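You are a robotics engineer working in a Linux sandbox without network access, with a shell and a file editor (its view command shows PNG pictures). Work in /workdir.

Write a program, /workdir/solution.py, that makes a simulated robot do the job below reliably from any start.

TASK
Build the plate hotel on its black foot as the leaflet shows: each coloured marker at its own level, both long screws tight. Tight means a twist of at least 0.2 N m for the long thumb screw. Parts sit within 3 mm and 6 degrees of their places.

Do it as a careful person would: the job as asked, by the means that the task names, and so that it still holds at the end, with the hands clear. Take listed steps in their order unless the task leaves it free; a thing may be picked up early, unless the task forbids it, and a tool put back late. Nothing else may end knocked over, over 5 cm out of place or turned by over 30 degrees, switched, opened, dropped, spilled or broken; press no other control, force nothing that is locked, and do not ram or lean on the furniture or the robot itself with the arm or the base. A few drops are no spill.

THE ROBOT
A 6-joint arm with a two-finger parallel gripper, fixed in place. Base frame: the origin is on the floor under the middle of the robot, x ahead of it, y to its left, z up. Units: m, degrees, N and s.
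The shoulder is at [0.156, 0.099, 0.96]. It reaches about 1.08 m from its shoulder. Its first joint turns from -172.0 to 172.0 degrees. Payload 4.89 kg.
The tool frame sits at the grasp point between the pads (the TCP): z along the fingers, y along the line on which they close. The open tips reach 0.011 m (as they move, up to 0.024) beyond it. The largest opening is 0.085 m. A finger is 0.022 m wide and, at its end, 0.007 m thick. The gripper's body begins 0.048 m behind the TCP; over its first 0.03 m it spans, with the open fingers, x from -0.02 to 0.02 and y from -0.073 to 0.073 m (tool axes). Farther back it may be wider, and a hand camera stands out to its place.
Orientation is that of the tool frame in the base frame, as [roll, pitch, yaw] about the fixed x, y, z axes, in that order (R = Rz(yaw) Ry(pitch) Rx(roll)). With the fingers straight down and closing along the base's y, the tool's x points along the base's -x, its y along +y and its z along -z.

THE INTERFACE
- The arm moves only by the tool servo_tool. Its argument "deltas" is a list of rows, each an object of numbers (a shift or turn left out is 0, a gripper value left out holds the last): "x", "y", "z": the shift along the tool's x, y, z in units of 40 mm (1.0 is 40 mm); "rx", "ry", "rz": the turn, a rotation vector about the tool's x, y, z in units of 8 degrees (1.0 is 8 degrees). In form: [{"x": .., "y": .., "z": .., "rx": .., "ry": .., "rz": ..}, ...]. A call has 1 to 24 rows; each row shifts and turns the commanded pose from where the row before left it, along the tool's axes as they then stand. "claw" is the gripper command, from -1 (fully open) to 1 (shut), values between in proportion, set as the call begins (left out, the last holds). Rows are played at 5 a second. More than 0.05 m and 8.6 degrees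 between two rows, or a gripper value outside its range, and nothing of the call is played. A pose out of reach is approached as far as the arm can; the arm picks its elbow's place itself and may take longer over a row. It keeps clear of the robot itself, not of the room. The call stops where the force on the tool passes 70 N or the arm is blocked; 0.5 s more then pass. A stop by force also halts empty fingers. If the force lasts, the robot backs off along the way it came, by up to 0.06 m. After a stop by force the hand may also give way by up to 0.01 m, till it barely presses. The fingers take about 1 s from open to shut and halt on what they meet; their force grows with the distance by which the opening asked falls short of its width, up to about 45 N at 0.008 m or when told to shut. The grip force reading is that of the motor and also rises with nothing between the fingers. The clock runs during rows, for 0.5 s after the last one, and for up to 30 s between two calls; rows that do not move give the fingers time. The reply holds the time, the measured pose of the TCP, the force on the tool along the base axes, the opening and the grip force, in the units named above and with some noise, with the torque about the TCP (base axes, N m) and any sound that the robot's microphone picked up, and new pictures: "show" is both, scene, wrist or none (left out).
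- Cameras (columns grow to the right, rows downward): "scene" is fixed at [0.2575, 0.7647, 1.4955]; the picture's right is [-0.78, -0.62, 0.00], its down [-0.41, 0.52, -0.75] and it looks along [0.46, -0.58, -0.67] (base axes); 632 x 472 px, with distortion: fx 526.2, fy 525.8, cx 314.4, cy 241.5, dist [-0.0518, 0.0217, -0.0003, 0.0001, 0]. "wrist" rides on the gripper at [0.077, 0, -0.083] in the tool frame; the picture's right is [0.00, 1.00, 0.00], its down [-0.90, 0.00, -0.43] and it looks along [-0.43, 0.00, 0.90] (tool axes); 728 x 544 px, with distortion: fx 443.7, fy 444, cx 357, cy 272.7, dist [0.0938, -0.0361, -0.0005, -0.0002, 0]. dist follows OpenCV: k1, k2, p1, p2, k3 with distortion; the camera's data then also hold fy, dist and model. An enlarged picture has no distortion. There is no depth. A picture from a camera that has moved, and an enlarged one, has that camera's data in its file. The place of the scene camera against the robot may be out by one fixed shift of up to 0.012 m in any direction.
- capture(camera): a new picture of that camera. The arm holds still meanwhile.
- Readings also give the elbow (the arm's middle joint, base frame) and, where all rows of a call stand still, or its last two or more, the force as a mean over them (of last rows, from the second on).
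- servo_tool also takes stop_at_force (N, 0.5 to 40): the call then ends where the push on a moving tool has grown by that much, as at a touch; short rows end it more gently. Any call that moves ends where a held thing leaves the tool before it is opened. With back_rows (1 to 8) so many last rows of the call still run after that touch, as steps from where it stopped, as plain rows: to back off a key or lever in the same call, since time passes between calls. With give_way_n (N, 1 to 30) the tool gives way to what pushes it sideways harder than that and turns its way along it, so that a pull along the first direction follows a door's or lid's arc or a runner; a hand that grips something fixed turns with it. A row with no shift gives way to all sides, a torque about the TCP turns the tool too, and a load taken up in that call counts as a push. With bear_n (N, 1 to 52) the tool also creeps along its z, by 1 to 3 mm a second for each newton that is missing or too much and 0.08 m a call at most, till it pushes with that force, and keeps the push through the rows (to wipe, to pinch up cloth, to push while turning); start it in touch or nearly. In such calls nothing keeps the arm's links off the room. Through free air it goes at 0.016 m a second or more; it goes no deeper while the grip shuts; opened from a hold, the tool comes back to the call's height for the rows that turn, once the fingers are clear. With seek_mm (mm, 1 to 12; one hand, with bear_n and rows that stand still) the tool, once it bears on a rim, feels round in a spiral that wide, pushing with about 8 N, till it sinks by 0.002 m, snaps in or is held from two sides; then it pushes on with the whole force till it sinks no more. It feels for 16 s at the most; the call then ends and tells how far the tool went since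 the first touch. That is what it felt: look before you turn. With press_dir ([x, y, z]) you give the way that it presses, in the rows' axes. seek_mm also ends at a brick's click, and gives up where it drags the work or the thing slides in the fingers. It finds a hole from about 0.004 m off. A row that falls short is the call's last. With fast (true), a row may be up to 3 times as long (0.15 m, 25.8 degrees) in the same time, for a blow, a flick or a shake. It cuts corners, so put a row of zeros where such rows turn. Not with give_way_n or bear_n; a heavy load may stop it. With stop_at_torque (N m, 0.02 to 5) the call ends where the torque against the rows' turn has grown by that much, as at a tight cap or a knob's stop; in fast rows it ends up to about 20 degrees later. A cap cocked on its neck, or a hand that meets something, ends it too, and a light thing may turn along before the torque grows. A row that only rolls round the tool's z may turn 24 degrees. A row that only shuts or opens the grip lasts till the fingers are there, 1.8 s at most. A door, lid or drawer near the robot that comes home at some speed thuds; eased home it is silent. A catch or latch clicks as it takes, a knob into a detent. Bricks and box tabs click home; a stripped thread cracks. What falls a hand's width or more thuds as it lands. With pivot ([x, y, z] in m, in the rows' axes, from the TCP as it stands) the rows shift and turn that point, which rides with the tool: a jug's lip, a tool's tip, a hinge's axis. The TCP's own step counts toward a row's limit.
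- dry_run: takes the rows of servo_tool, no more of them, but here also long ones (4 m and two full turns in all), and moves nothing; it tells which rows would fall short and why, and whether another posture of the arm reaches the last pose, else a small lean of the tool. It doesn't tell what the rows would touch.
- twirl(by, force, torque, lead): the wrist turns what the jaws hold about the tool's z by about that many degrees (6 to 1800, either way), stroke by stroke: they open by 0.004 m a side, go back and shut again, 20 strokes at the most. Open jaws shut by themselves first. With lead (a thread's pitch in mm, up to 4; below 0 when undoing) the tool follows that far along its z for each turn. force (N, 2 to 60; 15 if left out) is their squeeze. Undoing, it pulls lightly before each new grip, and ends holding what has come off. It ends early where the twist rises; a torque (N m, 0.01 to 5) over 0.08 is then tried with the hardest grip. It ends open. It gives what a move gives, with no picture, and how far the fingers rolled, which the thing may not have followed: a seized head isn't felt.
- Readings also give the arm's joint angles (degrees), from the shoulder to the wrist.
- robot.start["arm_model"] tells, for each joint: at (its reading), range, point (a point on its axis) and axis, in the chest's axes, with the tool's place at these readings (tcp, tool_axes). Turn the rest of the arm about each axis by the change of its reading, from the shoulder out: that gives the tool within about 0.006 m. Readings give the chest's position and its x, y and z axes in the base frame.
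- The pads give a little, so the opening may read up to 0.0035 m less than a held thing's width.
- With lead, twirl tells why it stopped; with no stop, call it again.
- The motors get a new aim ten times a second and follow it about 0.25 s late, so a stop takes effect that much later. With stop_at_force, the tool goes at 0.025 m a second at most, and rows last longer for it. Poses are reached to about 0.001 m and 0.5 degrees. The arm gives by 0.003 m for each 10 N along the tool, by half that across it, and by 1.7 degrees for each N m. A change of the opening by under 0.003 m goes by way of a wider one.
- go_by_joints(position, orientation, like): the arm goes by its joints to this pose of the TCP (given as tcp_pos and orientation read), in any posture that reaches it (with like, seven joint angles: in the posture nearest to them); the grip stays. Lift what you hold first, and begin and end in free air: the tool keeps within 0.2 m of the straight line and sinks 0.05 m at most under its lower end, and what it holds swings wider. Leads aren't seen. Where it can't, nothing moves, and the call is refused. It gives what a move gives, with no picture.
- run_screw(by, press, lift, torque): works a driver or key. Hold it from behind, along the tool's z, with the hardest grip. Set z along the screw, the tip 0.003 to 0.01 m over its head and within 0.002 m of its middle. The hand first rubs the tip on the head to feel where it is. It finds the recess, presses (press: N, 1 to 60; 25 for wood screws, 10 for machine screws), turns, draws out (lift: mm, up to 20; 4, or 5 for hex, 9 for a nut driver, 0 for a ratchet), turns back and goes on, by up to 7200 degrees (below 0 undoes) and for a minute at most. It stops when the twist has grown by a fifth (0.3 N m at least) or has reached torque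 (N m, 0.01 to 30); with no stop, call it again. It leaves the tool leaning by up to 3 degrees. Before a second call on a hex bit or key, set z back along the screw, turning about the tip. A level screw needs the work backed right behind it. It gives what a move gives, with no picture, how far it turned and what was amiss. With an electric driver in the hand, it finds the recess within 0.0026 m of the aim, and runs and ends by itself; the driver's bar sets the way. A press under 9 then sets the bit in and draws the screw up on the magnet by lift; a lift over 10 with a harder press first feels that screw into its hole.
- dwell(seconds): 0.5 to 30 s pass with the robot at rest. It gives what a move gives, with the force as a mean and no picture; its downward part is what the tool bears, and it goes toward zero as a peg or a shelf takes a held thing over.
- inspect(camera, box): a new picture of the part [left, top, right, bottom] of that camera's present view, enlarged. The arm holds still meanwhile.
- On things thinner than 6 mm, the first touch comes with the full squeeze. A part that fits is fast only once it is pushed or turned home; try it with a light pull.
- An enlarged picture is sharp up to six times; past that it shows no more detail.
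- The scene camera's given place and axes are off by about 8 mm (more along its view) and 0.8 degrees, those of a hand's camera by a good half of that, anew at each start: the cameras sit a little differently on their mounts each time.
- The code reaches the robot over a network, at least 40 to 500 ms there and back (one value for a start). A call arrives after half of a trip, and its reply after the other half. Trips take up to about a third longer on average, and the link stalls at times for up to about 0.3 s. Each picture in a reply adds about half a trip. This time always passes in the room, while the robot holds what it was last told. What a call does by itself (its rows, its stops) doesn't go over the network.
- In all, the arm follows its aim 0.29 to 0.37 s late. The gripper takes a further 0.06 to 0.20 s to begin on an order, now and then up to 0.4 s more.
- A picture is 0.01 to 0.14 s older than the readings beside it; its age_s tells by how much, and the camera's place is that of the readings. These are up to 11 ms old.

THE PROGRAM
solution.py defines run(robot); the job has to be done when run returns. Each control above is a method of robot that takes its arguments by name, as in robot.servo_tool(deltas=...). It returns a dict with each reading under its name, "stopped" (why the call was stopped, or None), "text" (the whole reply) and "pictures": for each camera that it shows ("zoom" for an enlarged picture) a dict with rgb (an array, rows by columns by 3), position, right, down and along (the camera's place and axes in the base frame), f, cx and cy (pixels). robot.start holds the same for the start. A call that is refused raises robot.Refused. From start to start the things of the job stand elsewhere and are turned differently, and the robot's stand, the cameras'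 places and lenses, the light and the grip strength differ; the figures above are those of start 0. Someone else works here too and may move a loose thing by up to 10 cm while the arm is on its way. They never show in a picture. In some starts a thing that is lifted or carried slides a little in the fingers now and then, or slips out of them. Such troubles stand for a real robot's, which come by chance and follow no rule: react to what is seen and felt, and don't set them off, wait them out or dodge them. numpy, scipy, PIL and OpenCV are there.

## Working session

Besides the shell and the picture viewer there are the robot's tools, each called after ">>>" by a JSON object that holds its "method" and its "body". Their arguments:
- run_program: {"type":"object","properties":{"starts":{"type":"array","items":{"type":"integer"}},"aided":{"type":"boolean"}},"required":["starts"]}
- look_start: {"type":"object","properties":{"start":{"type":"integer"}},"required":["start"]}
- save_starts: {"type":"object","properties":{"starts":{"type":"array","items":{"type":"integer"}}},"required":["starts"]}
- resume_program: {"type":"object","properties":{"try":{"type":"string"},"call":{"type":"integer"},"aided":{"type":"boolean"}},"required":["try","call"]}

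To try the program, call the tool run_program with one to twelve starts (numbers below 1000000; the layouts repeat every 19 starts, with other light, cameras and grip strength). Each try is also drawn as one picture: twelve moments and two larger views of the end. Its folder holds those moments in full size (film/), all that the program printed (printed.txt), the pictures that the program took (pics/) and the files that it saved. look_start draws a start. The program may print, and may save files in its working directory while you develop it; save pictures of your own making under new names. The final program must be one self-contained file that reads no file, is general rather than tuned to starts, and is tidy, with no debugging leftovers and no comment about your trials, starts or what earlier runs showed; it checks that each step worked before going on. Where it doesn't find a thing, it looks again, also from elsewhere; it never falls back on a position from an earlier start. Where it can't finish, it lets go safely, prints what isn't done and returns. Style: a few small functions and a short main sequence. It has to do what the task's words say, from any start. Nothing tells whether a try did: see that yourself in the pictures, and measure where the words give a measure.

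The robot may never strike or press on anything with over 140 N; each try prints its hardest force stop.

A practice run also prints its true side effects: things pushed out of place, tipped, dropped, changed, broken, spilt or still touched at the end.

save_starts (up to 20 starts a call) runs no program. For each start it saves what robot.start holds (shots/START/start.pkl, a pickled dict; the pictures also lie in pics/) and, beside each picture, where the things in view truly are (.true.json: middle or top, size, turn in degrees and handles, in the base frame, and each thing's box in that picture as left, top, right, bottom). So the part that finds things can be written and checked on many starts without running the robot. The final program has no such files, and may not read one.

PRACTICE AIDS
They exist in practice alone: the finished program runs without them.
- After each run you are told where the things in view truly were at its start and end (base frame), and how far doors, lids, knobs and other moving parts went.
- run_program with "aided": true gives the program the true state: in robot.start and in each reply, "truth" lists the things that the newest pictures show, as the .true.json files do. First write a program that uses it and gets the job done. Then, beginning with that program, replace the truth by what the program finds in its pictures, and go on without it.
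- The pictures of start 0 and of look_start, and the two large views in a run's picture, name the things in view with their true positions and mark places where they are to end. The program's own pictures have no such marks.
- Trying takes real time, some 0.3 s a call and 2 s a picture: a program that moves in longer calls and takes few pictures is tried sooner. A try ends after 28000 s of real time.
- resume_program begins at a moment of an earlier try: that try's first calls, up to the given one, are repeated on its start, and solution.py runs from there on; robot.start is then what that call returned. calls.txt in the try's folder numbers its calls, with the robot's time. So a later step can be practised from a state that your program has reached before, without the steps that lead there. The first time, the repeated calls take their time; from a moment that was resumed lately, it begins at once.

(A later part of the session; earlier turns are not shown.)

```bash
cd /workdir; cat src/3_vision.py src/4_cell.py
```

```text
# ---------------------------------------------------------------- seeing

FLAT = (8, 8, 0.3, 0.1, 0.1, 8)  # freedoms of a fit: for a thing whose height and tilt are known,
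ROUGH = (10, 10, 4, 0.5, 0.5, 10)  # for one that is seen before calibration,
IN_HAND = (1, 0.6, 4, 1, 4, 1)  # for one that may have slid between the pads,
FREE = (6, 6, 6, 8, 8, 8)  # and for one that may lie any way


class View:
    """A picture of the hand camera. All views share its mount, which calibration refines, and its colour cast."""

    mount = pose(77, 0, -83, ry=-25.5) @ pose(rz=90)
    casts = []

    def __init__(self, picture, tool, opening):
        self.tool, self.tones = tool, {}
        lens = np.array([[picture["f"], 0, picture["cx"]], [0, picture["fy"], picture["cy"]], [0, 0, 1]])
        self.lens = lens * (1.05, 1.05, 1)
        rgb = cv2.undistort(picture["rgb"], lens, np.array(picture["dist"]), None, self.lens).astype(np.float32) + 1
        grey, self.glare = rgb.mean(2, keepdims=True), rgb[..., 0] > 240
        self.casts.append(np.median((rgb / grey).reshape(-1, 3), 0))
        self.rgb = rgb / np.median(self.casts, 0) / np.median(grey)
        fingers = self.draw([moved(tool, body) for body in hand(round(opening)).bodies[:6]])
        self.clear = cv2.erode(1 - fingers, np.ones((15, 15)), borderValue=0)

    @property
    def eye(self):
        return (self.tool @ self.mount)[:3, 3]

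    def project(self, points):
        rays = moved(inv(self.tool @ self.mount), points) @ self.lens.T
        return np.clip(rays[..., :2] / np.maximum(rays[..., 2:], 1), -3000, 3000)

    def ray(self, pixel):
        direction = (self.tool @ self.mount)[:3, :3] @ inv(self.lens) @ np.r_[pixel, 1]
        return direction / norm(direction)

    def centre(self, height, pixel=(364, 250)):
        """The point at a height that a pixel shows."""
        ray = self.ray(pixel)
        return self.eye + ray * (height - self.eye[2]) / ray[2]

    def draw(self, bodies):
        return paint([self.project(body) for body in bodies], self.rgb.shape[:2])

    def shows(self, points):
        """The share of the points that lie in the free part of the picture."""
        return sample(self.clear, self.project(np.atleast_2d(points)), 0).mean()

    def tone(self, name):
        """How white, how dark, how creamy or how much of a hue each pixel is."""
        if name not in self.tones:
            red, green, blue = self.rgb.transpose(2, 0, 1)
            if name in HUES:
                chroma = (red - green) / 2 ** 0.5 + 1j * (red + green - 2 * blue) / 6 ** 0.5
                chroma = chroma * np.exp(-1j * np.radians(HUES[name]))
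                image = np.maximum(chroma.real - 2 * abs(chroma.imag), 0)
            elif name == "cream":
                image = 3 * cv2.GaussianBlur(np.where(self.glare, 0.07, red - blue) * (green > 0.6), (0, 0), 1)
            else:
                image = np.log(red + green + blue + 1.2) * (1 if name == "white" else -1)
            self.tones[name] = cv2.GaussianBlur(image.astype(np.float32), (0, 0), 0.7)
        return self.tones[name]

    def patch(self, name):
        """The pixels that have a tone."""
        return (self.tone(name) > dict(dark=-1.05, cream=0.1).get(name, 0.13)) & (self.clear > 0)

    def depth(self, points):
        """For each pixel, the distance to the nearest of the surface points that cover it."""
        depth, pixels = np.full(self.clear.shape, 9999, np.float32), self.project(points).round().astype(int)
        inside = ((pixels >= 0) & (pixels < depth.shape[::-1])).all(1)
        np.minimum.at(depth, tuple(pixels[inside].T[::-1]), norm(points[inside] - self.eye, axis=1))
        return cv2.erode(depth, np.ones((9, 9)))


def paint(polygons, size):
    mask = np.zeros(size, np.uint8)
    for corners in polygons:
        cv2.fillConvexPoly(mask, cv2.convexHull(np.round(corners * 16).astype(np.int32)), 1, shift=4)
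    return mask


def sample(image, pixels, order=1):
    return map_coordinates(image, [pixels[..., 1], pixels[..., 0]], order=order)


def faces(mark, where, view):
    """Whether a round mark on a thing is turned to the camera. Those at height 0 are on its underside."""
    sight = moved(inv(where), view.eye) - mark[0]
    return sight[2] / norm(sight) * (1 if mark[0, 2] else -1) > 0.3


def outline(look, where, view, hiding=()):
    """Points of a thing's visible outline, and for each the way in the picture in which its tone fades."""
    cover = view.draw([moved(where, body) for body in look.bodies])
    free = view.clear & (1 - view.draw(hiding))
    points, normals = [], []
    for bodies, sign, outer in ((look.bodies, 1, True), (look.spots, -1, False), (look.pits, 1, False)):
        for body in (body for body in bodies if outer or faces(body, where, view)):
            pixels = view.project(moved(where, body))
            first = cv2.convexHull(pixels.astype(np.float32), returnPoints=False).ravel()
            second = np.roll(first, -1)
            sides = pixels[second] - pixels[first]
            lengths = norm(sides, axis=1) + 1e-9
            run = np.r_[0, np.cumsum(lengths)]
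            steps = np.interp(np.arange(1, run[-1], np.clip(run[-1] / 40, 2, 6)), run, np.arange(len(run)))
            side = steps.astype(int)
            along = body[first[side]] + (steps - side)[:, None] * (body[second[side]] - body[first[side]])
            outward = sign * sides[side][:, ::-1] * (1, -1) / lengths[side, None]
            pixels = view.project(moved(where, along))
            keep = sample(free, pixels, 0) > 0
            if outer:
                keep &= sample(cover, pixels + 2.5 * outward, 0) == 0
            points.append(along[keep])
            normals.append(outward[keep])
    return np.vstack(points), np.vstack(normals)


def edge_offsets(image, pixels, normals, reach):
    """How far along each normal the nearest clear fall of the image lies, and whether there is one."""
    steps = np.arange(-reach - 1, reach + 1.01, 0.25)
    profile = sample(image, pixels[:, None] + steps[:, None] * normals[:, None])
    fall = profile[:, :-6] - profile[:, 6:]
    peak = (fall[:, 1:-1] >= fall[:, :-2]) & (fall[:, 1:-1] >= fall[:, 2:]) & (fall[:, 1:-1] > 0.022)
    merit = peak * np.sqrt(np.abs(fall[:, 1:-1])) / (1 + (steps[4:-4] / reach) ** 2)
    return steps[4:-4][merit.argmax(1)], peak.any(1)


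def fit(shape, guess, views, freedom, reach=8, axes=None, calibrate=False, hiding=()):
    """Moves a shape until its outline lies on the edges in the views, looking up to reach pixels away.

    The freedom is the expected error along and about the axes (the base's, at the shape's middle,
    if left out). Returns the pose and the share of the outline that agrees with the pictures.
    """
    axes = pose(*moved(guess, shape.middle)) if axes is None else axes
    spread = np.r_[freedom, np.array([6, 6, 6, 0.5, 0.5, 0.5]) * calibrate] + 1e-4
    nudges = [nudge(step) for step in np.eye(6) * 0.01]
    look, where, total, agreed = shape.look_in(guess), guess, np.zeros(12), 0
    for span in np.geomspace(reach, 1.5, 6).round(0):
        slopes, misses, found = [], [], []
        for view in views:
            points, normals = outline(look, where, view, hiding)
            pixels = view.project(moved(where, points))
            camera = view.tool @ view.mount
            trials = [axes @ n @ inv(axes) @ where for n in nudges]
            trials += [camera @ inv(n) @ inv(camera) @ where for n in nudges]
            slopes.append(np.stack([((view.project(moved(t, points)) - pixels) * normals).sum(1) for t in trials], 1))
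            miss, seen = edge_offsets(view.tone(look.tone), pixels, normals, span)
            misses.append(miss)
            found.append(seen)
        slopes, misses, found = 100 * np.vstack(slopes), np.concatenate(misses), np.concatenate(found)
        if found.sum() < 12:
            return guess, 0.0
        step = np.zeros(12)
        for scale in np.geomspace(span, span / 4, 5):
            weighted = slopes.T * found / (1 + ((misses - slopes @ step) / scale) ** 2) / 4
            step = np.linalg.solve(weighted @ slopes + np.diag(spread ** -2), weighted @ misses - total / spread ** 2)
        where, total = axes @ nudge(step[:6]) @ inv(axes) @ where, total + step
        if calibrate:
            View.mount = View.mount @ nudge(step[6:])
        agreed = np.mean(found & (abs(misses - slopes @ step) < 1.2))
    return where, agreed


def refit(shape, guess, views, freedom=FLAT, axes=None):
    """The best fit near a guess. An upright marker's stem is left out, as it may be in a hole."""
    hiding = [moved(guess, rod(0, 0, (-12, 6), (-3, 6)))] if shape in MARKERS and guess[2, 2] > 0.9 else ()
    return best(fit(shape, guess, views, freedom, reach, axes, hiding=hiding) for reach in (8, 24))


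def best(results):
    """Of (pose, quality) pairs, the one that fits best."""
    return max(results, key=lambda result: result[1], default=(None, 0.0))


def contours(image, floor):
    """The blurred directions of an image's edges, much alike for weak and strong ones."""
    slope = np.dstack(np.gradient(image))
    return cv2.GaussianBlur((slope / (norm(slope, axis=2, keepdims=True) + floor)).astype(np.float32), (0, 0), 1.2)


def matches(shape, view, centre, radius):
    """Likely poses of a shape that stands upright near a point, best first, as (score, pose)."""
    look = shape.look
    cell, level = 2.5, centre[2] + np.vstack(look.bodies)[:, 2].mean()
    half = int(norm(np.ptp(shape.corners, axis=0)) / 2 / cell) + 8
    line = np.arange(-half - int(radius / cell), half + int(radius / cell) + 1) * cell
    grid = np.stack(np.meshgrid(centre[0] + line, centre[1] + line, level), -1)[:, :, 0]
    pixels = view.project(grid)
    edges = contours(sample(view.tone(look.tone), pixels), 0.03)
    edges *= cv2.erode(sample(view.clear, pixels, 0), np.ones((5, 5)))[..., None]
    turns = [pose(*centre, rz=turn) @ pose(*-shape.middle[:2]) for turn in range(0, 360, 5)]
    scores = []
    for where in turns:
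        flat = [view.eye + (body - view.eye) * (level - view.eye[2]) / (body[:, 2:] - view.eye[2])
                for body in (moved(where, body) for body in [*look.bodies, *look.spots])]
        flat = [(body[:, :2] - centre[:2]) / cell + half for body in flat]
        size = (2 * half + 1,) * 2
        mask = paint(flat[:len(look.bodies)], size) > paint(flat[len(look.bodies):], size)
        template = contours(mask.astype(np.float32), 0.03)
        scores.append(cv2.matchTemplate(edges, template, cv2.TM_CCORR) / (template ** 2).sum())
    best, turn = np.max(scores, 0), np.argmax(scores, 0)
    peaks = np.argwhere((best == cv2.dilate(best, np.ones((9, 9)))) & (best > 0.2))
    hits = [(best[v, u], pose(line[half + u], line[half + v]) @ turns[turn[v, u]]) for v, u in peaks]
    return sorted(hits, key=lambda hit: -hit[0])


# ---------------------------------------------------------------- moving among the things

class Thing:
    def __init__(self, shape, where):
        self.shape, self.pose, self.placed, self.moves = shape, where, False, 0

    @property
    def middle(self):
        return moved(self.pose, self.shape.middle)

    def surface(self):
        return moved(self.pose, self.shape.surface())


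class Cell:
    """The arm, what it holds and what is known of the things on the bench."""

    def __init__(self, robot):
        self.arm, self.things, self.bench = Arm(robot), [], BENCH_HEIGHT
        self.missed = []  # tool poses at which a grasp has failed
        self.foot = self.sought = self.held = self.grasp = self.in_hand = None

    def all(self, shape):
        return [thing for thing in self.things if thing.shape is shape]

    def loose(self):
        """The stacking parts and markers that are yet to be built in."""
        return [thing for thing in self.things if thing.shape in (SHELF, SPACER, HEAD, *MARKERS) and not thing.placed]

    def holding(self):
        return self.held is not None and abs(self.arm.opening - self.grasp.width) < 2.5

    def cloud(self, without=None):
        others = [thing for thing in self.things if thing is not self.held and thing is not without]
        return np.vstack([np.zeros((1, 3))] + [thing.surface() for thing in others])

    def gaps(self, shape, where, cloud):
        """Distances from a shape to the points near it; just -1 if it dips into the bench."""
        corners = moved(where, shape.corners)
        if corners[:, 2].min() < self.bench + 0.8:
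            return np.array([-1.0])
        near = cloud[((cloud > corners.min(0) - 25) & (cloud < corners.max(0) + 25)).all(1)]
        return np.r_[shape.distance(moved(inv(where), near)), 25]

    def robot_gaps(self, tool, opening, cloud):
        """Distances from the hand and the arm to the points near them; just -1 for a pose out of reach."""
        if not in_reach(tool):
            return np.array([-1.0])
        balls = link_balls(tool)
        tall = cloud[cloud[:, 2] > balls[:, 2].min() - 90]
        return np.r_[self.gaps(hand(round(opening)), tool, cloud), balls[:, 2].min() - self.bench - 65,
                     cdist(balls, tall).min(initial=90) - 65]

    def room(self, tool, opening, cloud):
        """The least room round the robot and what it holds."""
        gaps = self.robot_gaps(tool, opening, cloud)
        return min(gaps.min(), self.gaps(self.held.shape, tool @ self.in_hand, cloud).min() if self.held else 25)

    def travel(self, goal, opening=None):
        """Goes to a tool pose, over as low a way as leaves room all round."""
        cloud, width = self.cloud(), max(self.arm.opening, opening or 0)
        hanging = -moved(self.arm.aim @ self.in_hand, self.held.shape.corners)[:, 2].min() + self.arm.aim[2, 3] \
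            if self.held else 25
        for height in self.bench + 55 + hanging + np.arange(0, 400, 25):
            start, end = (lifted(tool, height) for tool in (self.arm.aim, goal))
            across = sweep(start, end)
            if all(self.room(tool, width, cloud) > 16 for tool in across[:-1]):
                break
        else:
            raise Trouble("there is no free way for the arm")
        path = [self.arm.aim] + sweep(posture(self.arm.aim), start) + across + sweep(end, posture(goal))
        if not self.arm.follow(eased(path), opening=opening):
            raise Trouble("the arm was stopped on its way")

    def snap(self):
        reply = self.arm.read(self.arm.robot.servo_tool(deltas=[{}], show="wrist"))
        return View(reply["pictures"]["wrist"], self.arm.at, self.arm.opening)

    def look(self, target, distance, unlike=(), slant=0, turn=None):
        """Pictures a point from a free place, as wished if it can be, and unlike the given views."""
        cloud, options = self.cloud(), []
        for lean, yaw, zoom in product(range(-15, 46, 15), range(0, 360, 30), (1, 0.8, 1.3, 1.7)):
            tool = pose(ry=25 - lean, rz=yaw) @ DOWN
            camera = tool @ View.mount
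            sight = camera[:3, :3] @ (0, -0.1, 0.995)
            tool[:3, 3] = target - zoom * distance * sight - camera[:3, 3]
            likeness = max([0.85] + [sight @ (target - view.eye) / norm(target - view.eye) for view in unlike])
            turned = 0 if turn is None else abs((yaw - turn + 180) % 360 - 180)
            if in_reach(tool):
                cost = abs(lean - slant) / 8 + turned / 8 + 30 * abs(zoom - 1) + 100 * likeness
                options.append((cost + effort(self.arm.aim, tool), tool, sight))
        others = cloud[norm(cloud - target, axis=1) > 30] - target
        for leeway, (_, tool, sight) in product((10, 0), sorted(options, key=lambda option: option[0])):
            along = np.clip(-others @ sight, 0, distance)
            if norm(others + along[:, None] * sight, axis=1).min() >= leeway and self.room(tool, 85, cloud) > 20:
                self.travel(tool, None if self.held else 85)
                return self.snap()
        raise Trouble("there is no place to look from")
```

```bash
cd /workdir; cat src/5_finding.py
```

```text
# ---------------------------------------------------------------- finding what stands upright

STOCK = {SHELF: 5, SPACER: 4, HEAD: 1, SCREW: 2, **dict.fromkeys(MARKERS, 1)}
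VANTAGES = ((0, 0), (130, 30), (-100, -15))  # shifts and slants for looking over the bench


def missing(cell, shape):
    return len(cell.all(shape)) < STOCK.get(shape, 1)


def clashes(cell, shape, where):
    """Whether a shape there would take up the room of a known thing."""
    points = moved(where, shape.surface()[::7])
    return any(np.mean(t.shape.distance(moved(inv(t.pose), points)) < 3) > 0.3 for t in cell.things)


def spot(cell, shape, views, freedom=FLAT):
    """Adds the missing things of a shape that the views show upright on the bench."""
    half_turn = pose(*shape.middle[:2], rz=180) @ pose(*-shape.middle[:2])
    hits = [(score, where, view) for view in views if missing(cell, shape)
            for score, where in matches(shape, view, view.centre(cell.bench), 400)[:14]]
    doubtful = []
    for _, where, view in sorted(hits, key=lambda hit: -hit[0]):
        if missing(cell, shape) and not clashes(cell, shape, where):
            closer = matches(shape, view, np.r_[moved(where, shape.middle)[:2], cell.bench], 15)[:1]
            where, quality = best(fit(shape, guess @ turn, [view], freedom, 6)
                                  for _, guess in closer for turn in (np.eye(4), half_turn))
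            if quality > 0.72 and view.shows(moved(where, np.vstack(shape.look.bodies))) > 0.8:
                if quality < 0.88:
                    doubtful.append((quality, where))
                elif not clashes(cell, shape, where):
                    cell.things.append(Thing(shape, where))
    for _, where in sorted(doubtful, key=lambda item: -item[0]):
        if missing(cell, shape) and not clashes(cell, shape, where):
            cell.things.append(Thing(shape, where))


def find_foot(cell):
    """Finds the foot, and the leaflet behind it; returns the views taken."""
    views = []
    for x, y in ((720, -40), (650, 200), (650, -280), (800, -40), (550, -40)):
        views.append(cell.look(np.array([x, y, cell.bench]), 620, views[3:]))
        spot(cell, FOOT, views[-1:], ROUGH)
        if cell.all(FOOT):
            cell.foot = cell.all(FOOT)[0]
            find_leaflet(cell, views)
            return views
    raise Trouble("the foot was not found")


def find_leaflet(cell, views):
    """Adds the leaflet where it covers most of the paper that the views show behind the foot."""
    guesses = [cell.foot.pose @ pose(x, y, rz=turn)
               for x, y, turn in product(range(-180, 181, 10), range(190, 311, 10), (-6, 0, 6))]
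    points = np.array([moved(guess, LEAFLET.surface()[::15]) for guess in guesses])
    votes = sum(sample((view.patch("cream") - 0.4) * view.clear, view.project(points), 0) for view in views)
    where, _ = refit(LEAFLET, guesses[votes.sum(1).argmax()], views, (10, 10, 0, 0, 0, 3))
    cell.things.append(Thing(LEAFLET, where))


def overview(cell, shift=0, slant=0):
    """Pictures of the whole bench from high up."""
    places = [moved(cell.foot.pose, (x + shift, 80, 0)) for x in (470, 170, -130, -420)]
    places.sort(key=lambda place: place[1], reverse=cell.arm.at[1, 3] > cell.foot.pose[1, 3])
    return [cell.look(place, 620, slant=slant) for place in places]


def calibrate(cell, far):
    """Fits the camera's mount and the foot to views from all round; returns the close ones."""
    close = [cell.look(moved(cell.foot.pose, (0, -20, 16)), 290, slant=slant, turn=turn)
             for turn, slant in ((-90, 30), (0, 45), (90, 30), (150, 0))]
    views = close + [view for view in far if view.shows(cell.foot.middle)]
    where, quality = fit(FOOT, cell.foot.pose, views, (10, 10, 5, 0, 0, 3), 24, calibrate=True)
    where, quality = fit(FOOT, pose(*where[:3, 3], rz=heading(where)), views, (1, 1, 1, 0, 0, 1), 3, calibrate=True)
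    print("   calibrated", p6(where), round(quality, 2))  # DEV
    if quality < 0.7:
        raise Trouble("the views of the foot do not agree")
    cell.foot.pose, cell.bench = where, where[2, 3]
    cell.things = [cell.foot]
    find_leaflet(cell, far + close)
    return close


def find_rack(cell, views):
    """Adds the markers' rack, which stands before the foot; looks closer if the views do not show it well."""
    place = moved(cell.foot.pose, (0, -120, 0))
    for closer in (False, True):
        if missing(cell, RACK):
            views = close_views(cell, place, 330, 2) if closer else views
            hits = [hit for view in views if view.shows(place) for hit in matches(RACK, view, place, 130)]
            hits.sort(key=lambda hit: -hit[0])
            where, quality = best(refit(RACK, guess, views) for _, guess in hits[:3])
            if quality > 0.55:
                cell.things.append(Thing(RACK, where))


def find_stand(cell, views, freedom=FLAT):
    """Adds the screw stand with both of its screws."""
    knobs = np.vstack(STAND.look.bodies)
    where, quality = best(fit(STAND, guess, [view], freedom, 10) for view in views if not cell.all(SCREW)
                          for _, guess in matches(STAND, view, view.centre(cell.bench), 400)[:4]
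                          if view.shows(moved(guess, knobs)) > 0.85)
    if quality > 0.85:
        cell.things += [Thing(STAND, where)] + [Thing(SCREW, where @ slot) for slot in SLOTS]


def close_views(cell, target, distance, count):
    views = []
    for _ in range(count):
        views.append(cell.look(target, distance, views, 30 * bool(views)))
    return views


def is_there(cell, thing):
    """Whether a close look shows a screw or a marker where it is thought to be."""
    views = close_views(cell, thing.pose[:3, 3], 300, 2)
    where, quality = refit(thing.shape, thing.pose, views, (2, 2, 2, 0.5, 0.5, 2))
    print("   is_there", thing.shape.name, offset(thing.pose, where), round(quality, 2))  # DEV
    return quality > 0.5 and apart(where, thing.pose) < 6


# ---------------------------------------------------------------- finding the markers

def blobs(view, colour):
    """The middles and areas of the patches of a colour in a view."""
    _, _, stats, middles = cv2.connectedComponentsWithStats(view.patch(colour).astype(np.uint8))
    return [(middle, area) for middle, area in zip(middles[1:], stats[1:, 4]) if area > 25]


def marker_places(cell, colour, views):
    """Where on the bench the views show patches of a marker's colour and size, nearest to the foot first."""
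    places, area = [], WORK_AREA[:, :2]
    for view in views:
        for middle, count in blobs(view, colour):
            place = view.centre(cell.bench + 14, middle)
            size, seen = count * (norm(place - view.eye) / view.lens[0, 0]) ** 2, moved(inv(cell.foot.pose), place)[:2]
            on_bench = (seen > area.min(0) - 25).all() and (seen < area.max(0)).all()
            if on_bench and 90 < size < 560 and all(norm(place - other) > 30 for other in places):
                places.append(place)
    return sorted(places, key=lambda place: norm(place - cell.foot.middle))


def sockets(cell):
    """The poses of a marker in each hole of the rack."""
    return [rack.pose @ pose(x, 0, 16) for rack in cell.all(RACK) for x in range(-66, 67, 33)]


def marker_pose(cell, shape, place, views):
    """The pose and the fit of a marker that two or more views show near a place."""
    rays = {}
    for view in views:
        patches = [middle for middle, area in blobs(view, shape.look.tone) if area > 120 and view.shows(place)]
        if patches:
            rays[view] = view.ray(min(patches, key=lambda middle: norm(middle - view.project(place))))
    if min((a @ b for a, b in product(rays.values(), repeat=2)), default=1) > 0.92:
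        return None, 0.0
    across = {view: np.eye(3) - np.outer(ray, ray) for view, ray in rays.items()}
    middle = np.linalg.solve(sum(across.values()), sum(a @ view.eye for view, a in across.items()))
    cloud, results = cell.cloud(), []
    for lean, turn in [(0, 0), (180, 0), *product((45, 90), range(0, 360, 45))]:
        where, quality = fit(shape, pose(*middle, ry=lean, rz=turn) @ pose(z=-6), list(rays), (4, 4, 4, 25, 25, 25), 6)
        axis = where[:3, 2]
        lean, turn = np.degrees([np.arccos(np.clip(axis[2], -1, 1)), np.arctan2(axis[1], axis[0])])
        lean = lean if 12 < lean % 90 < 78 else 90 * round(lean / 90)
        where = pose(*moved(where, (0, 0, 6)), ry=lean, rz=turn) @ pose(z=-6)
        over_bench = moved(where, shape.corners)[:, 2].min() - cell.bench
        where = raised(where, -over_bench) if -3 < over_bench < 1 else where
        resting = abs(over_bench) < 3 or (over_bench > 0 and cell.gaps(shape, where, cloud).min() < 3)
        results.append((where, quality - 0.3 * (not resting)))
    for socket in sockets(cell) + [shelf.pose @ TAB for shelf in cell.all(SHELF)]:
        if norm(moved(socket, (0, 0, 7.5)) - middle) < 6:
            where, quality = refit(shape, socket, list(rays))
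            results.append((where, quality + 0.15))
    return best(results)


def find_marker(cell, shape, far, close):
    """Adds a marker, taking close views of it where those at hand do not do."""
    for place in marker_places(cell, shape.look.tone, far + close)[:3]:
        where, quality = marker_pose(cell, shape, place, close)
        fresh = []
        with suppress(Trouble):
            while quality < 0.8 and len(fresh) < 3:
                fresh.append(cell.look(place, 220, fresh, 30))
                where, quality = best([(where, quality), marker_pose(cell, shape, place, fresh)])
        close += fresh
        print("   marker", shape.name, where is not None and p6(where), round(quality, 2), len(fresh))  # DEV
        if quality > 0.6:
            cell.things.append(Thing(shape, where))
            return


# ---------------------------------------------------------------- finding what has fallen

def evidence(cell, tone, views, points):
    """How well the views agree that a yet unknown thing of a tone fills each of the points."""
    alike = np.vstack([np.zeros(3)] + [thing.surface() for thing in cell.things if thing.shape.tumbled.tone == tone])
    cloud, total = cell.cloud(), 0
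    for view in views:
        depth, pixels = view.depth(cloud), view.project(points)
        unexplained = view.draw([moved(cell.foot.pose, WORK_AREA)]) * (view.depth(alike) >= np.minimum(depth + 5, 9000))
        vote = np.where(view.patch(tone), 0.2 + 0.8 * unexplained, -1.5) * view.clear
        total = total + sample(vote, pixels, 0) * (norm(points - view.eye, axis=-1) < sample(depth, pixels, 0) + 4)
    return total


def search(cell, shape, views, region, pitch):
    """Different poses, best first, in which a shape fills the room that the views leave for it in a region."""
    low, high = np.r_[region.min(0)[:2], cell.bench], np.r_[region.max(0)[:2], cell.bench + 280]
    grid = np.stack(np.meshgrid(*map(np.arange, low, high, [pitch] * 3), indexing="ij"), -1)
    field = evidence(cell, shape.tumbled.tone, views, grid)
    random, solid = np.random.default_rng(0), Shape("", shape.tumbled.bodies)
    body = random.choice(solid.surface(), 160)
    rim = body + random.choice(ring(0, 0, 0, 20), 160)
    probes = np.vstack([body, rim[solid.distance(rim) > 8][:60]]) - shape.middle

    def scores(places, turns):
        points = places[:, None] + probes @ turns.as_matrix().transpose(0, 2, 1)
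        values = map_coordinates(field, ((points - low) / pitch).T, order=1, cval=-len(views))
        return values[:160].mean(0) - 0.8 * np.maximum(values[160:], 0).mean(0)

    count, odds = 40000, np.clip(field.ravel(), 0.001, None) ** 4
    turns = Rotation.from_euler("zxz", random.random((count, 3)) * 360, degrees=True)
    places = random.choice(grid.reshape(-1, 3), count, p=odds / odds.sum()) - turns.apply(random.choice(probes, count))
    score = scores(places, turns)
    for size in np.geomspace(14, 1.5, 100):
        keep = np.argsort(-score)[:int(8 * size ** 2) + 60]
        places, turns, score = places[keep], turns[keep], score[keep]
        steps = random.normal(0, size / 2, (2, len(keep), 3))
        tried = places + steps[0], Rotation.from_rotvec(steps[1], degrees=True) * turns
        new = scores(*tried)
        better = new > score
        places[better], turns[better], score[better] = tried[0][better], tried[1][better], new[better]
    found = []
    for index in np.argsort(-score):
        where = nudge(np.r_[places[index], turns[index].as_rotvec(degrees=True)]) @ pose(*-shape.middle)
        if score[index] > 0.1 and all(norm(offset(other, where)) > 12 for other in found):
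            found.append(where)
    global TOP; TOP = score.max()  # DEV
    return found


def laid_flat(cell, shape, where):
    """The nearest pose in which a thing stands squarely on the bench."""
    axis, middle = where[:3, abs(where[2, :3]).argmax()], moved(where, shape.middle)
    turn = Rotation.align_vectors([(0, 0, np.sign(axis[2]))], [axis])[0].as_rotvec(degrees=True)
    flat = nudge(np.r_[middle, turn]) @ pose(*-middle) @ where
    return raised(flat, cell.bench - moved(flat, shape.corners)[:, 2].min())


def settled(cell, shape, guess, views):
    """The fit near a guess, laid flat if it nearly is, and its merit: more for more holes, less if it can't rest."""
    where, quality = fit(shape, guess, views, FREE, 10)
    quality += 0.14 * (shape is HEAD) * np.mean([faces(HOLES[0], where, view) for view in views])
    flat = laid_flat(cell, shape, where)
    if abs(moved(where, shape.corners) - moved(flat, shape.corners)).max() < 2.5:
        return flat, quality + 0.05
    points = moved(where, shape.surface())
    gap = min(points[:, 2].min() - cell.bench, cdist(points[::3], cell.cloud()[::3]).min() - 3)
    return where, quality - 0.3 * (abs(gap) > 4)


def examine(cell, shape, views, place):
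    """The pose and the fit of a thing that close views show near a place, lying any way."""
    guesses = search(cell, shape, views, place + box(-190, 190, -190, 190, 0, 0), 4)[:10]
    guesses += [laid_flat(cell, shape, guess) for guess in guesses[:3]]
    results = sorted((settled(cell, shape, guess, views) for guess in guesses), key=lambda result: -result[1])
    middle = shape.bodies[0].mean(0)
    flips = [pose(*middle, *turn) @ pose(*-middle) for turn in 180 * np.eye(3)]
    results += [settled(cell, shape, where @ flip, views) for where, _ in results[:3] for flip in flips]
    global RES; RES = results  # DEV
    return best(results)


def likely_places(cell, shape, far):
    """Where to look for a thing: first round where it was last known, then all over the bench."""
    if cell.sought and cell.sought.shape is shape:
        last = np.r_[cell.sought.middle[:2], cell.bench + 50]
        for rough in search(cell, shape, far, last + box(-260, 260, -260, 260, 0, 0), 6)[:1]:
            yield moved(rough, shape.middle)
        yield last
    for rough in search(cell, shape, far, moved(cell.foot.pose, WORK_AREA), 7):
        yield moved(rough, shape.middle)


def find_stray(cell, shape, far):
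    """Adds a thing that may lie any way, after a close look at the likely places. False if there is none."""
    looked = []
    for place in likely_places(cell, shape, far):
        if len(looked) < 3 and all(norm(place - other) > 100 for other in looked):
            looked.append(place)
            with suppress(Trouble):
                where, quality = examine(cell, shape, close_views(cell, place, 370, 4), place)
                print(f"   [{len(LOG.log)}] stray", shape.name, place, where is not None and p6(where), round(quality, 2))  # DEV
                if quality > (0.5 if shape.look.tone == "dark" else 0.62):
                    cell.things.append(Thing(shape, where))
                    return True
    return False


def survey(cell, far, close):
    """Adds all things that are not known; looks from other places while any is missing."""
    for shift, slant in VANTAGES:
        views = overview(cell, shift, slant) if shift else far
        find_stand(cell, views)
        find_rack(cell, views + close)
        for shape in STOCK:
            if shape in MARKERS and missing(cell, shape):
                find_marker(cell, shape, views, close)
            while shape not in MARKERS and missing(cell, shape) and find_stray(cell, shape, views):
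                pass
        print("   survey: missing", [shape.name for shape in STOCK if missing(cell, shape)])  # DEV
        if not any(missing(cell, shape) for shape in STOCK):
            return
```

```bash
cd /workdir; cat src/6_handling.py src/7_job.py
```

```text
# ---------------------------------------------------------------- taking and placing

HOVER = 45


def crowding(cell, tool, opening, cloud):
    """A cost for how near the robot comes to things on its way down to a tool pose."""
    cost = 0
    for height in (0, HOVER, 9, 18, 27, 36):
        gaps = cell.robot_gaps(backed(tool, height), opening, cloud)
        if gaps.min() < 0.8 or abs(tool[2, 1]) > 0.8:
            return np.inf
        cost = max(cost, np.exp(-gaps / 2).sum())
    return cost


def can_take(cell, shape, where, choices, cloud, play=8):
    """Whether one of the grasps that open by more than that play has room at a thing."""
    return any(crowding(cell, where @ spin @ grasp.pose, grasp.opening, cloud) < 30
               for grasp in choices if grasp.opening - grasp.width > play for spin in shape.spins)


def release_height(cell, goal, grasp):
    """How far short of a goal the hand must let go, so that the fingertips touch nothing."""
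    seat = goal[2, 3] if goal[2, 2] > 0.9 else cell.bench
    return max(0, seat + 1.2 - moved(goal @ grasp.pose, hand(grasp.width).bodies[0])[:, 2].min())


def plan(cell, thing, choices, goals):
    """The best free way to bring a thing to one of the goals, as (its pose, grasp, goal), or None."""
    here, there, known = cell.cloud(), cell.cloud(thing), {}
    headroom = 240 if thing.shape is SCREW else HOVER
    least, way = 60, None
    for grasp, spin in product(sorted(choices, key=lambda grasp: grasp.cost), thing.shape.spins):
        start = thing.pose @ spin @ grasp.pose
        cost = grasp.cost + effort(cell.arm.aim, start) / 4
        cost += sum(12 for tool in cell.missed if norm(offset(tool, start)) < 14)
        cost += crowding(cell, start, grasp.opening, here) if cost < least else 0
        for goal in goals if cost < least else ():
            key = (grasp.opening, *(goal @ grasp.pose).round(2).ravel())
            if key not in known:
                short = release_height(cell, goal, grasp)
                end = raised(goal, short) @ grasp.pose
                fits = short < 6 and in_reach(raised(end, headroom))
                known[key] = short / 2 + crowding(cell, end, grasp.opening, there) if fits else np.inf
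            if cost + known[key] < least:
                total = cost + known[key] + effort(start, goal @ grasp.pose) / 4
                if total < least:
                    least, way = total, (thing.pose @ spin, grasp, goal)
    return way


def confirm(cell, thing, freedom=FLAT, axes=None):
    """Refines a thing's pose with a picture from where the hand is."""
    where, quality = refit(thing.shape, thing.pose, [cell.snap()], freedom, axes)
    print("   confirm", thing.shape.name, offset(thing.pose, where), round(quality, 2))  # DEV
    if quality < (0.45 if thing.pose[2, 2] > 0.999 else 0.25) or apart(where, thing.pose) > 10:
        raise Trouble(f"the {thing.shape.name} is not where it should be")
    thing.pose = where


def way_out(cell, thing):
    """The pose to draw a thing to, from which it is free to rise."""
    if thing.shape is SCREW and thing.pose[2, 2] > 0.9:
        return thing.pose @ pose(z=55)
    cloud = cell.cloud(thing)

    def room(shift, shares):
        way = [pose(*share * shift) @ thing.pose for share in shares]
        way += [raised(way[-1], height) for height in range(10, 200, 10)]
        return min(0.5, *(cell.gaps(thing.shape, where, cloud).min() for where in way))

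    up = np.array([0, 0, 25])
    if room(up, [1]) < 0.5:
        aside = [shift for rise in (40, 12) for shift in ring(0, 0, rise, 60)]
        return pose(*max(aside, key=lambda shift: room(shift, (0.15, 0.3, 0.6, 1)))) @ thing.pose
    return pose(*up) @ thing.pose


def pick(cell, thing, grasp):
    """Takes a thing and lifts it clear of what it stood on or in."""
    arm = cell.arm
    cell.travel(backed(thing.pose @ grasp.pose, HOVER), grasp.opening)
    if thing.shape is SCREW and thing.pose[2, 2] > 0.9:
        confirm(cell, thing, (0.5, 0.5, 0.5, 2, 2, 0), thing.pose @ pose(z=-158))
    else:
        confirm(cell, thing)
    tool = thing.pose @ grasp.pose
    arm.settle(backed(tool, 28))
    arm.follow([tool], 5, stop_at_force=5)
    x, _, z = offset(arm.at, tool)[:3]
    if z < 3:
        cell.held, cell.grasp, cell.in_hand = thing, grasp, pose(x, 0, z) @ inv(grasp.pose)
        arm.grip(0)
        print("   gripped", offset(tool, arm.at), arm.opening)  # DEV
        if cell.holding() and arm.follow([way_out(cell, thing) @ grasp.pose], 5, stop_at_force=15):
            return
        if cell.holding():
            arm.follow([tool], 5, stop_at_force=6)
    cell.missed.append(tool)
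    release(cell, grasp.opening)
    raise Trouble(f"the {thing.shape.name} could not be taken")


def hold_view(cell):
    """A picture of the held thing, and upright axes between the pads with y across them."""
    view = cell.snap()
    if not cell.holding():
        raise Trouble(f"the {cell.held.shape.name} has left the fingers")
    return view, pose(*moved(view.tool, (0, 0, 15)), rz=np.degrees(np.arctan2(-view.tool[0, 1], view.tool[1, 1])))


def check_hold(cell):
    """Measures how the held thing lies in the fingers: it may have slid down, as it stood or as it hangs now."""
    (view, pads), where, quality = hold_view(cell), None, 0
    held = view.tool @ cell.in_hand
    former_up = (held @ inv(cell.held.pose))[:3, 2]
    slides = [0] if cell.held.shape in MARKERS else range(0, 25, 4)  # a marker is too small to be ranged by its size
    for early, late in sorted(product(slides, (0, 5, 10)), key=sum):
        if quality < 0.75:
            guess = raised(pose(*-early * former_up) @ held, -late)
            slid, agreed = fit(cell.held.shape, guess, [view], IN_HAND, 12, pads)
            where, quality = best([(where, quality), (slid, agreed - np.sqrt(early + late) / 25)])
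    print("   hold", where is not None and offset(pads, where @ inv(view.tool @ cell.in_hand) @ pads), round(quality, 2))  # DEV
    if quality > 0.5:
        cell.in_hand = inv(view.tool) @ where


def release(cell, opening):
    cell.arm.grip(opening)
    cell.held = None
    cell.arm.follow([backed(cell.arm.aim, HOVER)], 12)


def put(cell, goal):
    """Lowers the held thing onto its goal until it is felt to sit, and lets go."""
    arm, thing = cell.arm, cell.held
    above = 25 if thing.shape is SHELF else 14
    short = release_height(cell, goal, cell.grasp)
    cell.travel(raised(goal, above + 10) @ inv(cell.in_hand))
    for _ in range(4):
        check_hold(cell)
        tool = goal @ inv(cell.in_hand)
        arm.settle(raised(tool, above))
        arm.follow([raised(tool, short or -3)], 3, stop_at_force=6)
        print("   put", thing.shape.name, (arm.at @ cell.in_hand)[:3, 3] - goal[:3, 3], round(short, 1))  # DEV
        if cell.holding() and arm.at[2, 3] - tool[2, 3] > short + 2.5:
            arm.feel()
            print("   felt", (arm.at @ cell.in_hand)[:3, 3] - goal[:3, 3])  # DEV
        if arm.at[2, 3] - tool[2, 3] < short + 2.5:
            thing.pose = goal
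            release(cell, cell.grasp.opening)
            return confirm(cell, thing)
        arm.follow([raised(arm.at, tool[2, 3] + above + 10 - arm.at[2, 3])], 8)
    raise Trouble(f"the {thing.shape.name} would not go down")


def carry(cell, thing, choices, goals):
    """Brings a thing to one of the goals. False if there is no free way."""
    way = goals and plan(cell, thing, choices, [goal @ spin for goal in goals for spin in thing.shape.spins])
    if way:
        cell.sought = thing
        thing.pose, grasp, goal = way
        print(f"[{len(LOG.log)}] t={LOG.log[-1].get('t')} carry", thing.shape.name, p6(thing.pose), "to", p6(goal), "cost", round(grasp.cost, 1), posture(thing.pose @ grasp.pose)[3:])  # DEV
        pick(cell, thing, grasp)
        (insert if thing.shape is SCREW else put)(cell, goal)
        cell.sought = None
        thing.moves += 1
    return bool(way)


# ---------------------------------------------------------------- making awkward things ready

def seat(cell, level, upper=False):
    """The pose of a level's shelf, or of the block on it."""
    return cell.foot.pose @ pose(z=16 + 36 * level + 14 * upper)


def tower(cell):
    """Points on the finished tower."""
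    return np.vstack([moved(seat(cell, level, shape is SPACER), shape.surface()[::2])
                      for level in range(5) for shape in (SHELF, SPACER)])


def is_upright(cell, thing):
    if thing.shape in MARKERS:
        return thing.pose[2, 2] > 0.7
    return thing.pose[2, 2] > 0.999 and thing.pose[2, 3] < cell.bench + 3


def is_ready(cell, thing):
    """Whether a thing stands upright, and so that it can be taken even with the tower built."""
    shape, where, ghost = thing.shape, thing.pose, tower(cell)
    return (is_upright(cell, thing) and cell.gaps(shape, raised(where, 5), ghost).min() > 15
            and can_take(cell, shape, where, HANDLING[shape].usual, np.vstack([cell.cloud(thing), ghost])))


def free_sockets(cell, spared):
    taken = np.vstack([spared] + [thing.pose[:3, 3] for thing in cell.things if thing.shape in MARKERS])
    return [socket for socket in sockets(cell) if norm(taken - socket[:3, 3], axis=1).min() > 18]


def serving(shape, choices, stance):
    """Those of the grasps that can set a thing down in a stance."""
    return [grasp for grasp in choices if min((stance @ spin @ grasp.pose)[2, 2] for spin in shape.spins) < -0.5]


def free_places(cell, thing, choices, stance, onward, spared):
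    """Clear places near a thing, to which the grasps can bring it in a stance, and where the onward ones take it."""
    shape, cloud = thing.shape, np.vstack([cell.cloud(thing), tower(cell), spared])
    choices, onward = serving(shape, choices, stance), serving(shape, onward, stance)
    places = [cell.foot.pose @ pose(x, y) for x, y in product(range(-480, 481, 30), range(-150, 181, 30))]
    places.sort(key=lambda place: apart(place, thing.pose))
    poses = (place @ pose(rz=turn) @ stance for place, turn in product(places, range(0, 360, 45)) if choices and onward)
    return list(islice((
        where for where in poses
        if (abs(moved(inv(cell.foot.pose) @ where, shape.corners)[:, :2]) < (520, 210)).all()
        and cell.gaps(shape, raised(where, 1), cloud).min() > 18
        and can_take(cell, shape, raised(where, 3), choices, cloud, 0)
        and can_take(cell, shape, where, onward, cloud)), 24))


def improve(cell, thing, spared):
    """Brings a thing to where it is ready, or into a stance that leads on to that, clear of the spared points."""
    shape, cloud = thing.shape, cell.cloud()
    usual, makeshift, rests, turning = HANDLING[shape]
    choices = [grasp for grasp in usual + makeshift if can_take(cell, shape, thing.pose, [grasp], cloud, 0)]
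    if carry(cell, thing, choices, free_sockets(cell, spared) if shape in MARKERS
             else free_places(cell, thing, choices, pose(), usual[:2], spared)):
        return True
    as_it_is = pose(*-thing.pose[:2, 3], -moved(thing.pose, shape.corners)[:, 2].min()) @ thing.pose
    for stance, onward in rests + [(as_it_is, turning)]:
        if can_take(cell, shape, thing.pose, onward, cloud):
            break
        if carry(cell, thing, choices, free_places(cell, thing, choices, stance, onward, spared)):
            return True
    return False


def make_ready(cell, thing):
    """Moves a thing, or what is in its way, until it is ready."""
    while not is_ready(cell, thing):
        gaps = {other: cdist(other.surface(), [thing.middle]).min() for other in cell.loose() if other.moves < 4}
        near = sorted((other for other in gaps if gaps[other] < 75), key=lambda other: (other is not thing, gaps[other]))
        round_it = np.vstack([ring(*thing.middle, radius) for radius in (20, 40, 60)])
        if not any(improve(cell, other, np.zeros(3) if other is thing else round_it) for other in near):
            return


def clear_up(cell):
    """Makes the loose things ready that have tumbled or are near the tower, the uppermost first."""
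    for thing in sorted(cell.loose(), key=lambda thing: -thing.middle[2]):
        if not is_upright(cell, thing) or cdist([thing.middle], tower(cell)).min() < 130:
            make_ready(cell, thing)


# ---------------------------------------------------------------- the screws

THREAD = 6  # how far a screw that rests on its thread stands above its seat
TWIST = 0.32  # N m, well over the 0.2 that counts as tight


def check_tip(cell, head):
    """Measures where the held screw's tip hangs over the head block; returns how far the block seems shifted."""
    view, pads = hold_view(cell)
    swings = [pads @ pose(ry=swing) @ inv(pads) @ view.tool @ cell.in_hand for swing in (0, -1.5, 1.5, -3, 3)]
    where, quality = best(fit(TIP, guess, [view], (0, 0, 0, 1, 1, 0), 8, pads) for guess in swings)
    print("   tip", offset(view.tool @ cell.in_hand @ pose(z=-180), where @ pose(z=-180)), round(quality, 2))  # DEV
    if quality > 0.5:
        cell.in_hand = inv(view.tool) @ where
    hiding = [moved(screw, body) for screw in [where] + [other.pose for other in cell.all(SCREW) if other.placed]
              for body in (KNOB * 1.15, rod(0, 0, (-183, 4), (0, 4)))]
    seen, quality = fit(HEAD, head.pose, [view], (1, 1, 0, 0, 0, 0), 5, hiding=hiding)
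    print("   head", offset(head.pose, seen), round(quality, 2))  # DEV
    return seen @ inv(head.pose) if quality > 0.6 else np.eye(4)


def insert(cell, goal):
    """Lowers the held screw through the stack onto its thread, and lets go."""
    arm, screw, head = cell.arm, cell.held, cell.all(HEAD)[0]
    over_middle = pose(*(head.middle - goal[:3, 3])[:2], 200 - THREAD) @ goal
    cell.travel(over_middle @ inv(cell.in_hand))
    for x, y in ((0, 0), (0, 0), (1.5, 0), (-1.5, 0), (0, 1.5), (0, -1.5), (3, 0), (-3, 0)):
        tool = check_tip(cell, head) @ goal @ pose(x, y) @ inv(cell.in_hand)
        arm.follow([raised(tool, 196 - THREAD)], 10)
        arm.settle(raised(tool, 188 - THREAD))
        if arm.follow([raised(tool, 10)], 5, stop_at_force=4):
            arm.follow([raised(tool, -2)], 1.5, stop_at_force=4)
        print("   inserted", arm.at[:3, 3] - tool[:3, 3])  # DEV
        if arm.at[2, 3] - tool[2, 3] < 11:
            screw.pose = goal
            release(cell, cell.grasp.opening)
            return confirm(cell, screw, (2, 2, 1, 0, 0, 0))
        if not arm.follow([raised(tool, 200 - THREAD)], 5, stop_at_force=15):
            break
        arm.follow([over_middle @ inv(cell.in_hand)], 10)
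    raise Trouble("the screw would not go in")


def twist(reply):
    """The twist in N m at which a twirl ended, or 0 if none stopped it."""
    reason = reply["stopped"] or ""
    figure = re.search(r"([\d.]+) N m", reason)
    return float(figure[1]) if figure else TWIST * ("torque asked" in reason)


def tighten(cell, hole):
    """Turns the screw in a hole down from above. True if it ran in and then twice took a twist that makes it tight."""
    arm, turned, stops = cell.arm, 0, 0
    tool = pose(*moved(hole, (0, 0, THREAD + 4 + tip_reach(26)))) @ DOWN
    cell.travel(raised(tool, HOVER), 40)
    arm.settle(raised(tool, 25))
    arm.follow([tool], 5, stop_at_force=5)
    for _ in range(8 if arm.at[2, 3] < tool[2, 3] + 3 else 0):
        reply = arm.read(arm.robot.twirl(by=1800, lead=0.8, torque=TWIST))
        print("   twirl", reply["fingers rolled"], reply["strokes"], arm.at[:3, 3] - tool[:3, 3], reply["stopped"])  # DEV
        turned += reply["fingers rolled"]
        stops += twist(reply) > 0.21 and turned > 1200
        if stops == 2:
            break
    arm.aim = arm.at
    arm.follow([raised(arm.at, HOVER)], 12)
    return stops == 2


# ---------------------------------------------------------------- the job

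def let_go(cell):
    """Frees the hand after a trouble: what is still held goes back to where it was taken from."""
    arm = cell.arm
    if cell.holding():
        tool = cell.held.pose @ inv(cell.in_hand)
        try:
            cell.travel(raised(tool, 55))
        except Trouble:
            tool = raised(arm.at, cell.bench - arm.at[2, 3])
        arm.follow([tool], 5, stop_at_force=6)
        if cell.holding():
            arm.grip(cell.grasp.opening)
    if cell.held:
        cell.held.pose, cell.held = arm.at @ cell.in_hand, None
        arm.follow([raised(arm.at, HOVER)], 12)


def unmoved(thing, views):
    """Whether one of the views shows a thing where it was."""
    return any(fit(thing.shape, thing.pose, [view], (2, 2, 0, 0, 0, 1), 3)[1] > 0.6
               for view in views if view.shows(thing.middle))


def check_screws(cell, goal):
    """Finds out anew whether there are screws in the stand and at a goal."""
    places = [stand.pose @ slot for stand in cell.all(STAND) for slot in SLOTS] + [goal]
    screws = [Thing(SCREW, where) for where in places]
    cell.things = [thing for thing in cell.things if thing.placed or thing.shape is not SCREW] + screws
    for screw in screws:
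        if not is_there(cell, screw):
            cell.things.remove(screw)


def check_marker(cell):
    """Builds the uppermost marker in again if it has been knocked out; the lower ones are shut in."""
    top = max([cell.bench] + [shelf.pose[2, 3] for shelf in cell.all(SHELF) if shelf.placed])
    for marker in [thing for thing in cell.things if thing.shape in MARKERS and thing.placed]:
        if marker.pose[2, 3] > top and not is_there(cell, marker):
            cell.things.remove(marker)
            install(cell, marker.shape, marker.pose)


def recover(cell, shape, goal):
    """Frees the hand after a trouble, forgets what is no longer seen in its place and finds it anew."""
    let_go(cell)
    views = overview(cell)
    cell.things = [thing for thing in cell.things if thing.placed or thing.shape in (FOOT, LEAFLET, STAND, SCREW)
                   or (thing is not cell.sought and unmoved(thing, views))]
    if shape is SCREW:
        check_screws(cell, goal)
    print("   lost", [shape.name for shape in (*STOCK, RACK, STAND) if missing(cell, shape)])  # DEV
    survey(cell, views, [])


def sits(thing, goal):
    """Whether a thing is at a goal already."""
    leeway = 9 if thing.shape in (SCREW, *MARKERS) else 2.5
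    return any(norm(offset(thing.pose @ spin, goal)) < leeway for spin in thing.shape.spins)


def fetch(cell, shape, goal):
    """Brings the nearest thing of a shape that can be taken to a goal, and returns it."""
    usual, makeshift = HANDLING[shape][:2]
    things = sorted((thing for thing in cell.all(shape) if not thing.placed), key=lambda thing: apart(thing.pose, goal))
    for awkward, thing in product((False, True), things):
        if awkward:
            make_ready(cell, thing)
        if carry(cell, thing, usual, [goal]) or awkward and carry(cell, thing, makeshift, [goal]):
            thing.placed = True
            return thing
    raise Trouble(f"no {shape.name} was found that can be taken")


def install(cell, shape, goal):
    """Puts a thing of a shape in its place in the hotel; after a trouble, looks round and tries again."""
    done = None
    for attempt in range(8):
        try:
            if attempt:
                recover(cell, shape, goal)
            for thing in cell.all(shape):
                if sits(thing, goal):
                    done, thing.placed = thing, True
            clear_up(cell)
            if attempt:
                check_marker(cell)
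            return done or fetch(cell, shape, goal)
        except Trouble as trouble:
            print(f"Looking again: {trouble}.")
    raise Defeat(f"a {shape.name} could not be put in its place")


def get_bearings(cell):
    """Calibrates the camera on the foot and finds all things."""
    first, far = find_foot(cell), []
    for shift, slant in VANTAGES:
        if missing(cell, STAND):
            far += overview(cell, shift, slant)
            find_stand(cell, first + far, ROUGH)
    close = calibrate(cell, first + far)
    for shape in (SHELF, SPACER, HEAD):
        spot(cell, shape, far)
    survey(cell, far, close)
    for t in cell.things: print("  ", t.shape.name, p6(t.pose))  # DEV


def build(cell):
    get_bearings(cell)
    for level, marker in enumerate(MARKERS):
        shelf = install(cell, SHELF, seat(cell, level))
        install(cell, marker, shelf.pose @ TAB)
        block = install(cell, SPACER if level < 4 else HEAD, seat(cell, level, upper=True))
    for x in (-27, 27):
        hole = block.pose @ pose(x, 7, 14)
        install(cell, SCREW, raised(hole, THREAD))
        if not (tighten(cell, hole) or tighten(cell, hole)):
            raise Defeat("a screw could not be tightened")


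def run(robot):
    cell = Cell(robot)
    home = cell.arm.at
    try:
        build(cell)
        cell.travel(home)
        print("The plate hotel is built.")
    except (Trouble, Defeat, robot.Refused) as trouble:
        let_go(cell)
        print(f"The plate hotel is not finished: {trouble}.")
```

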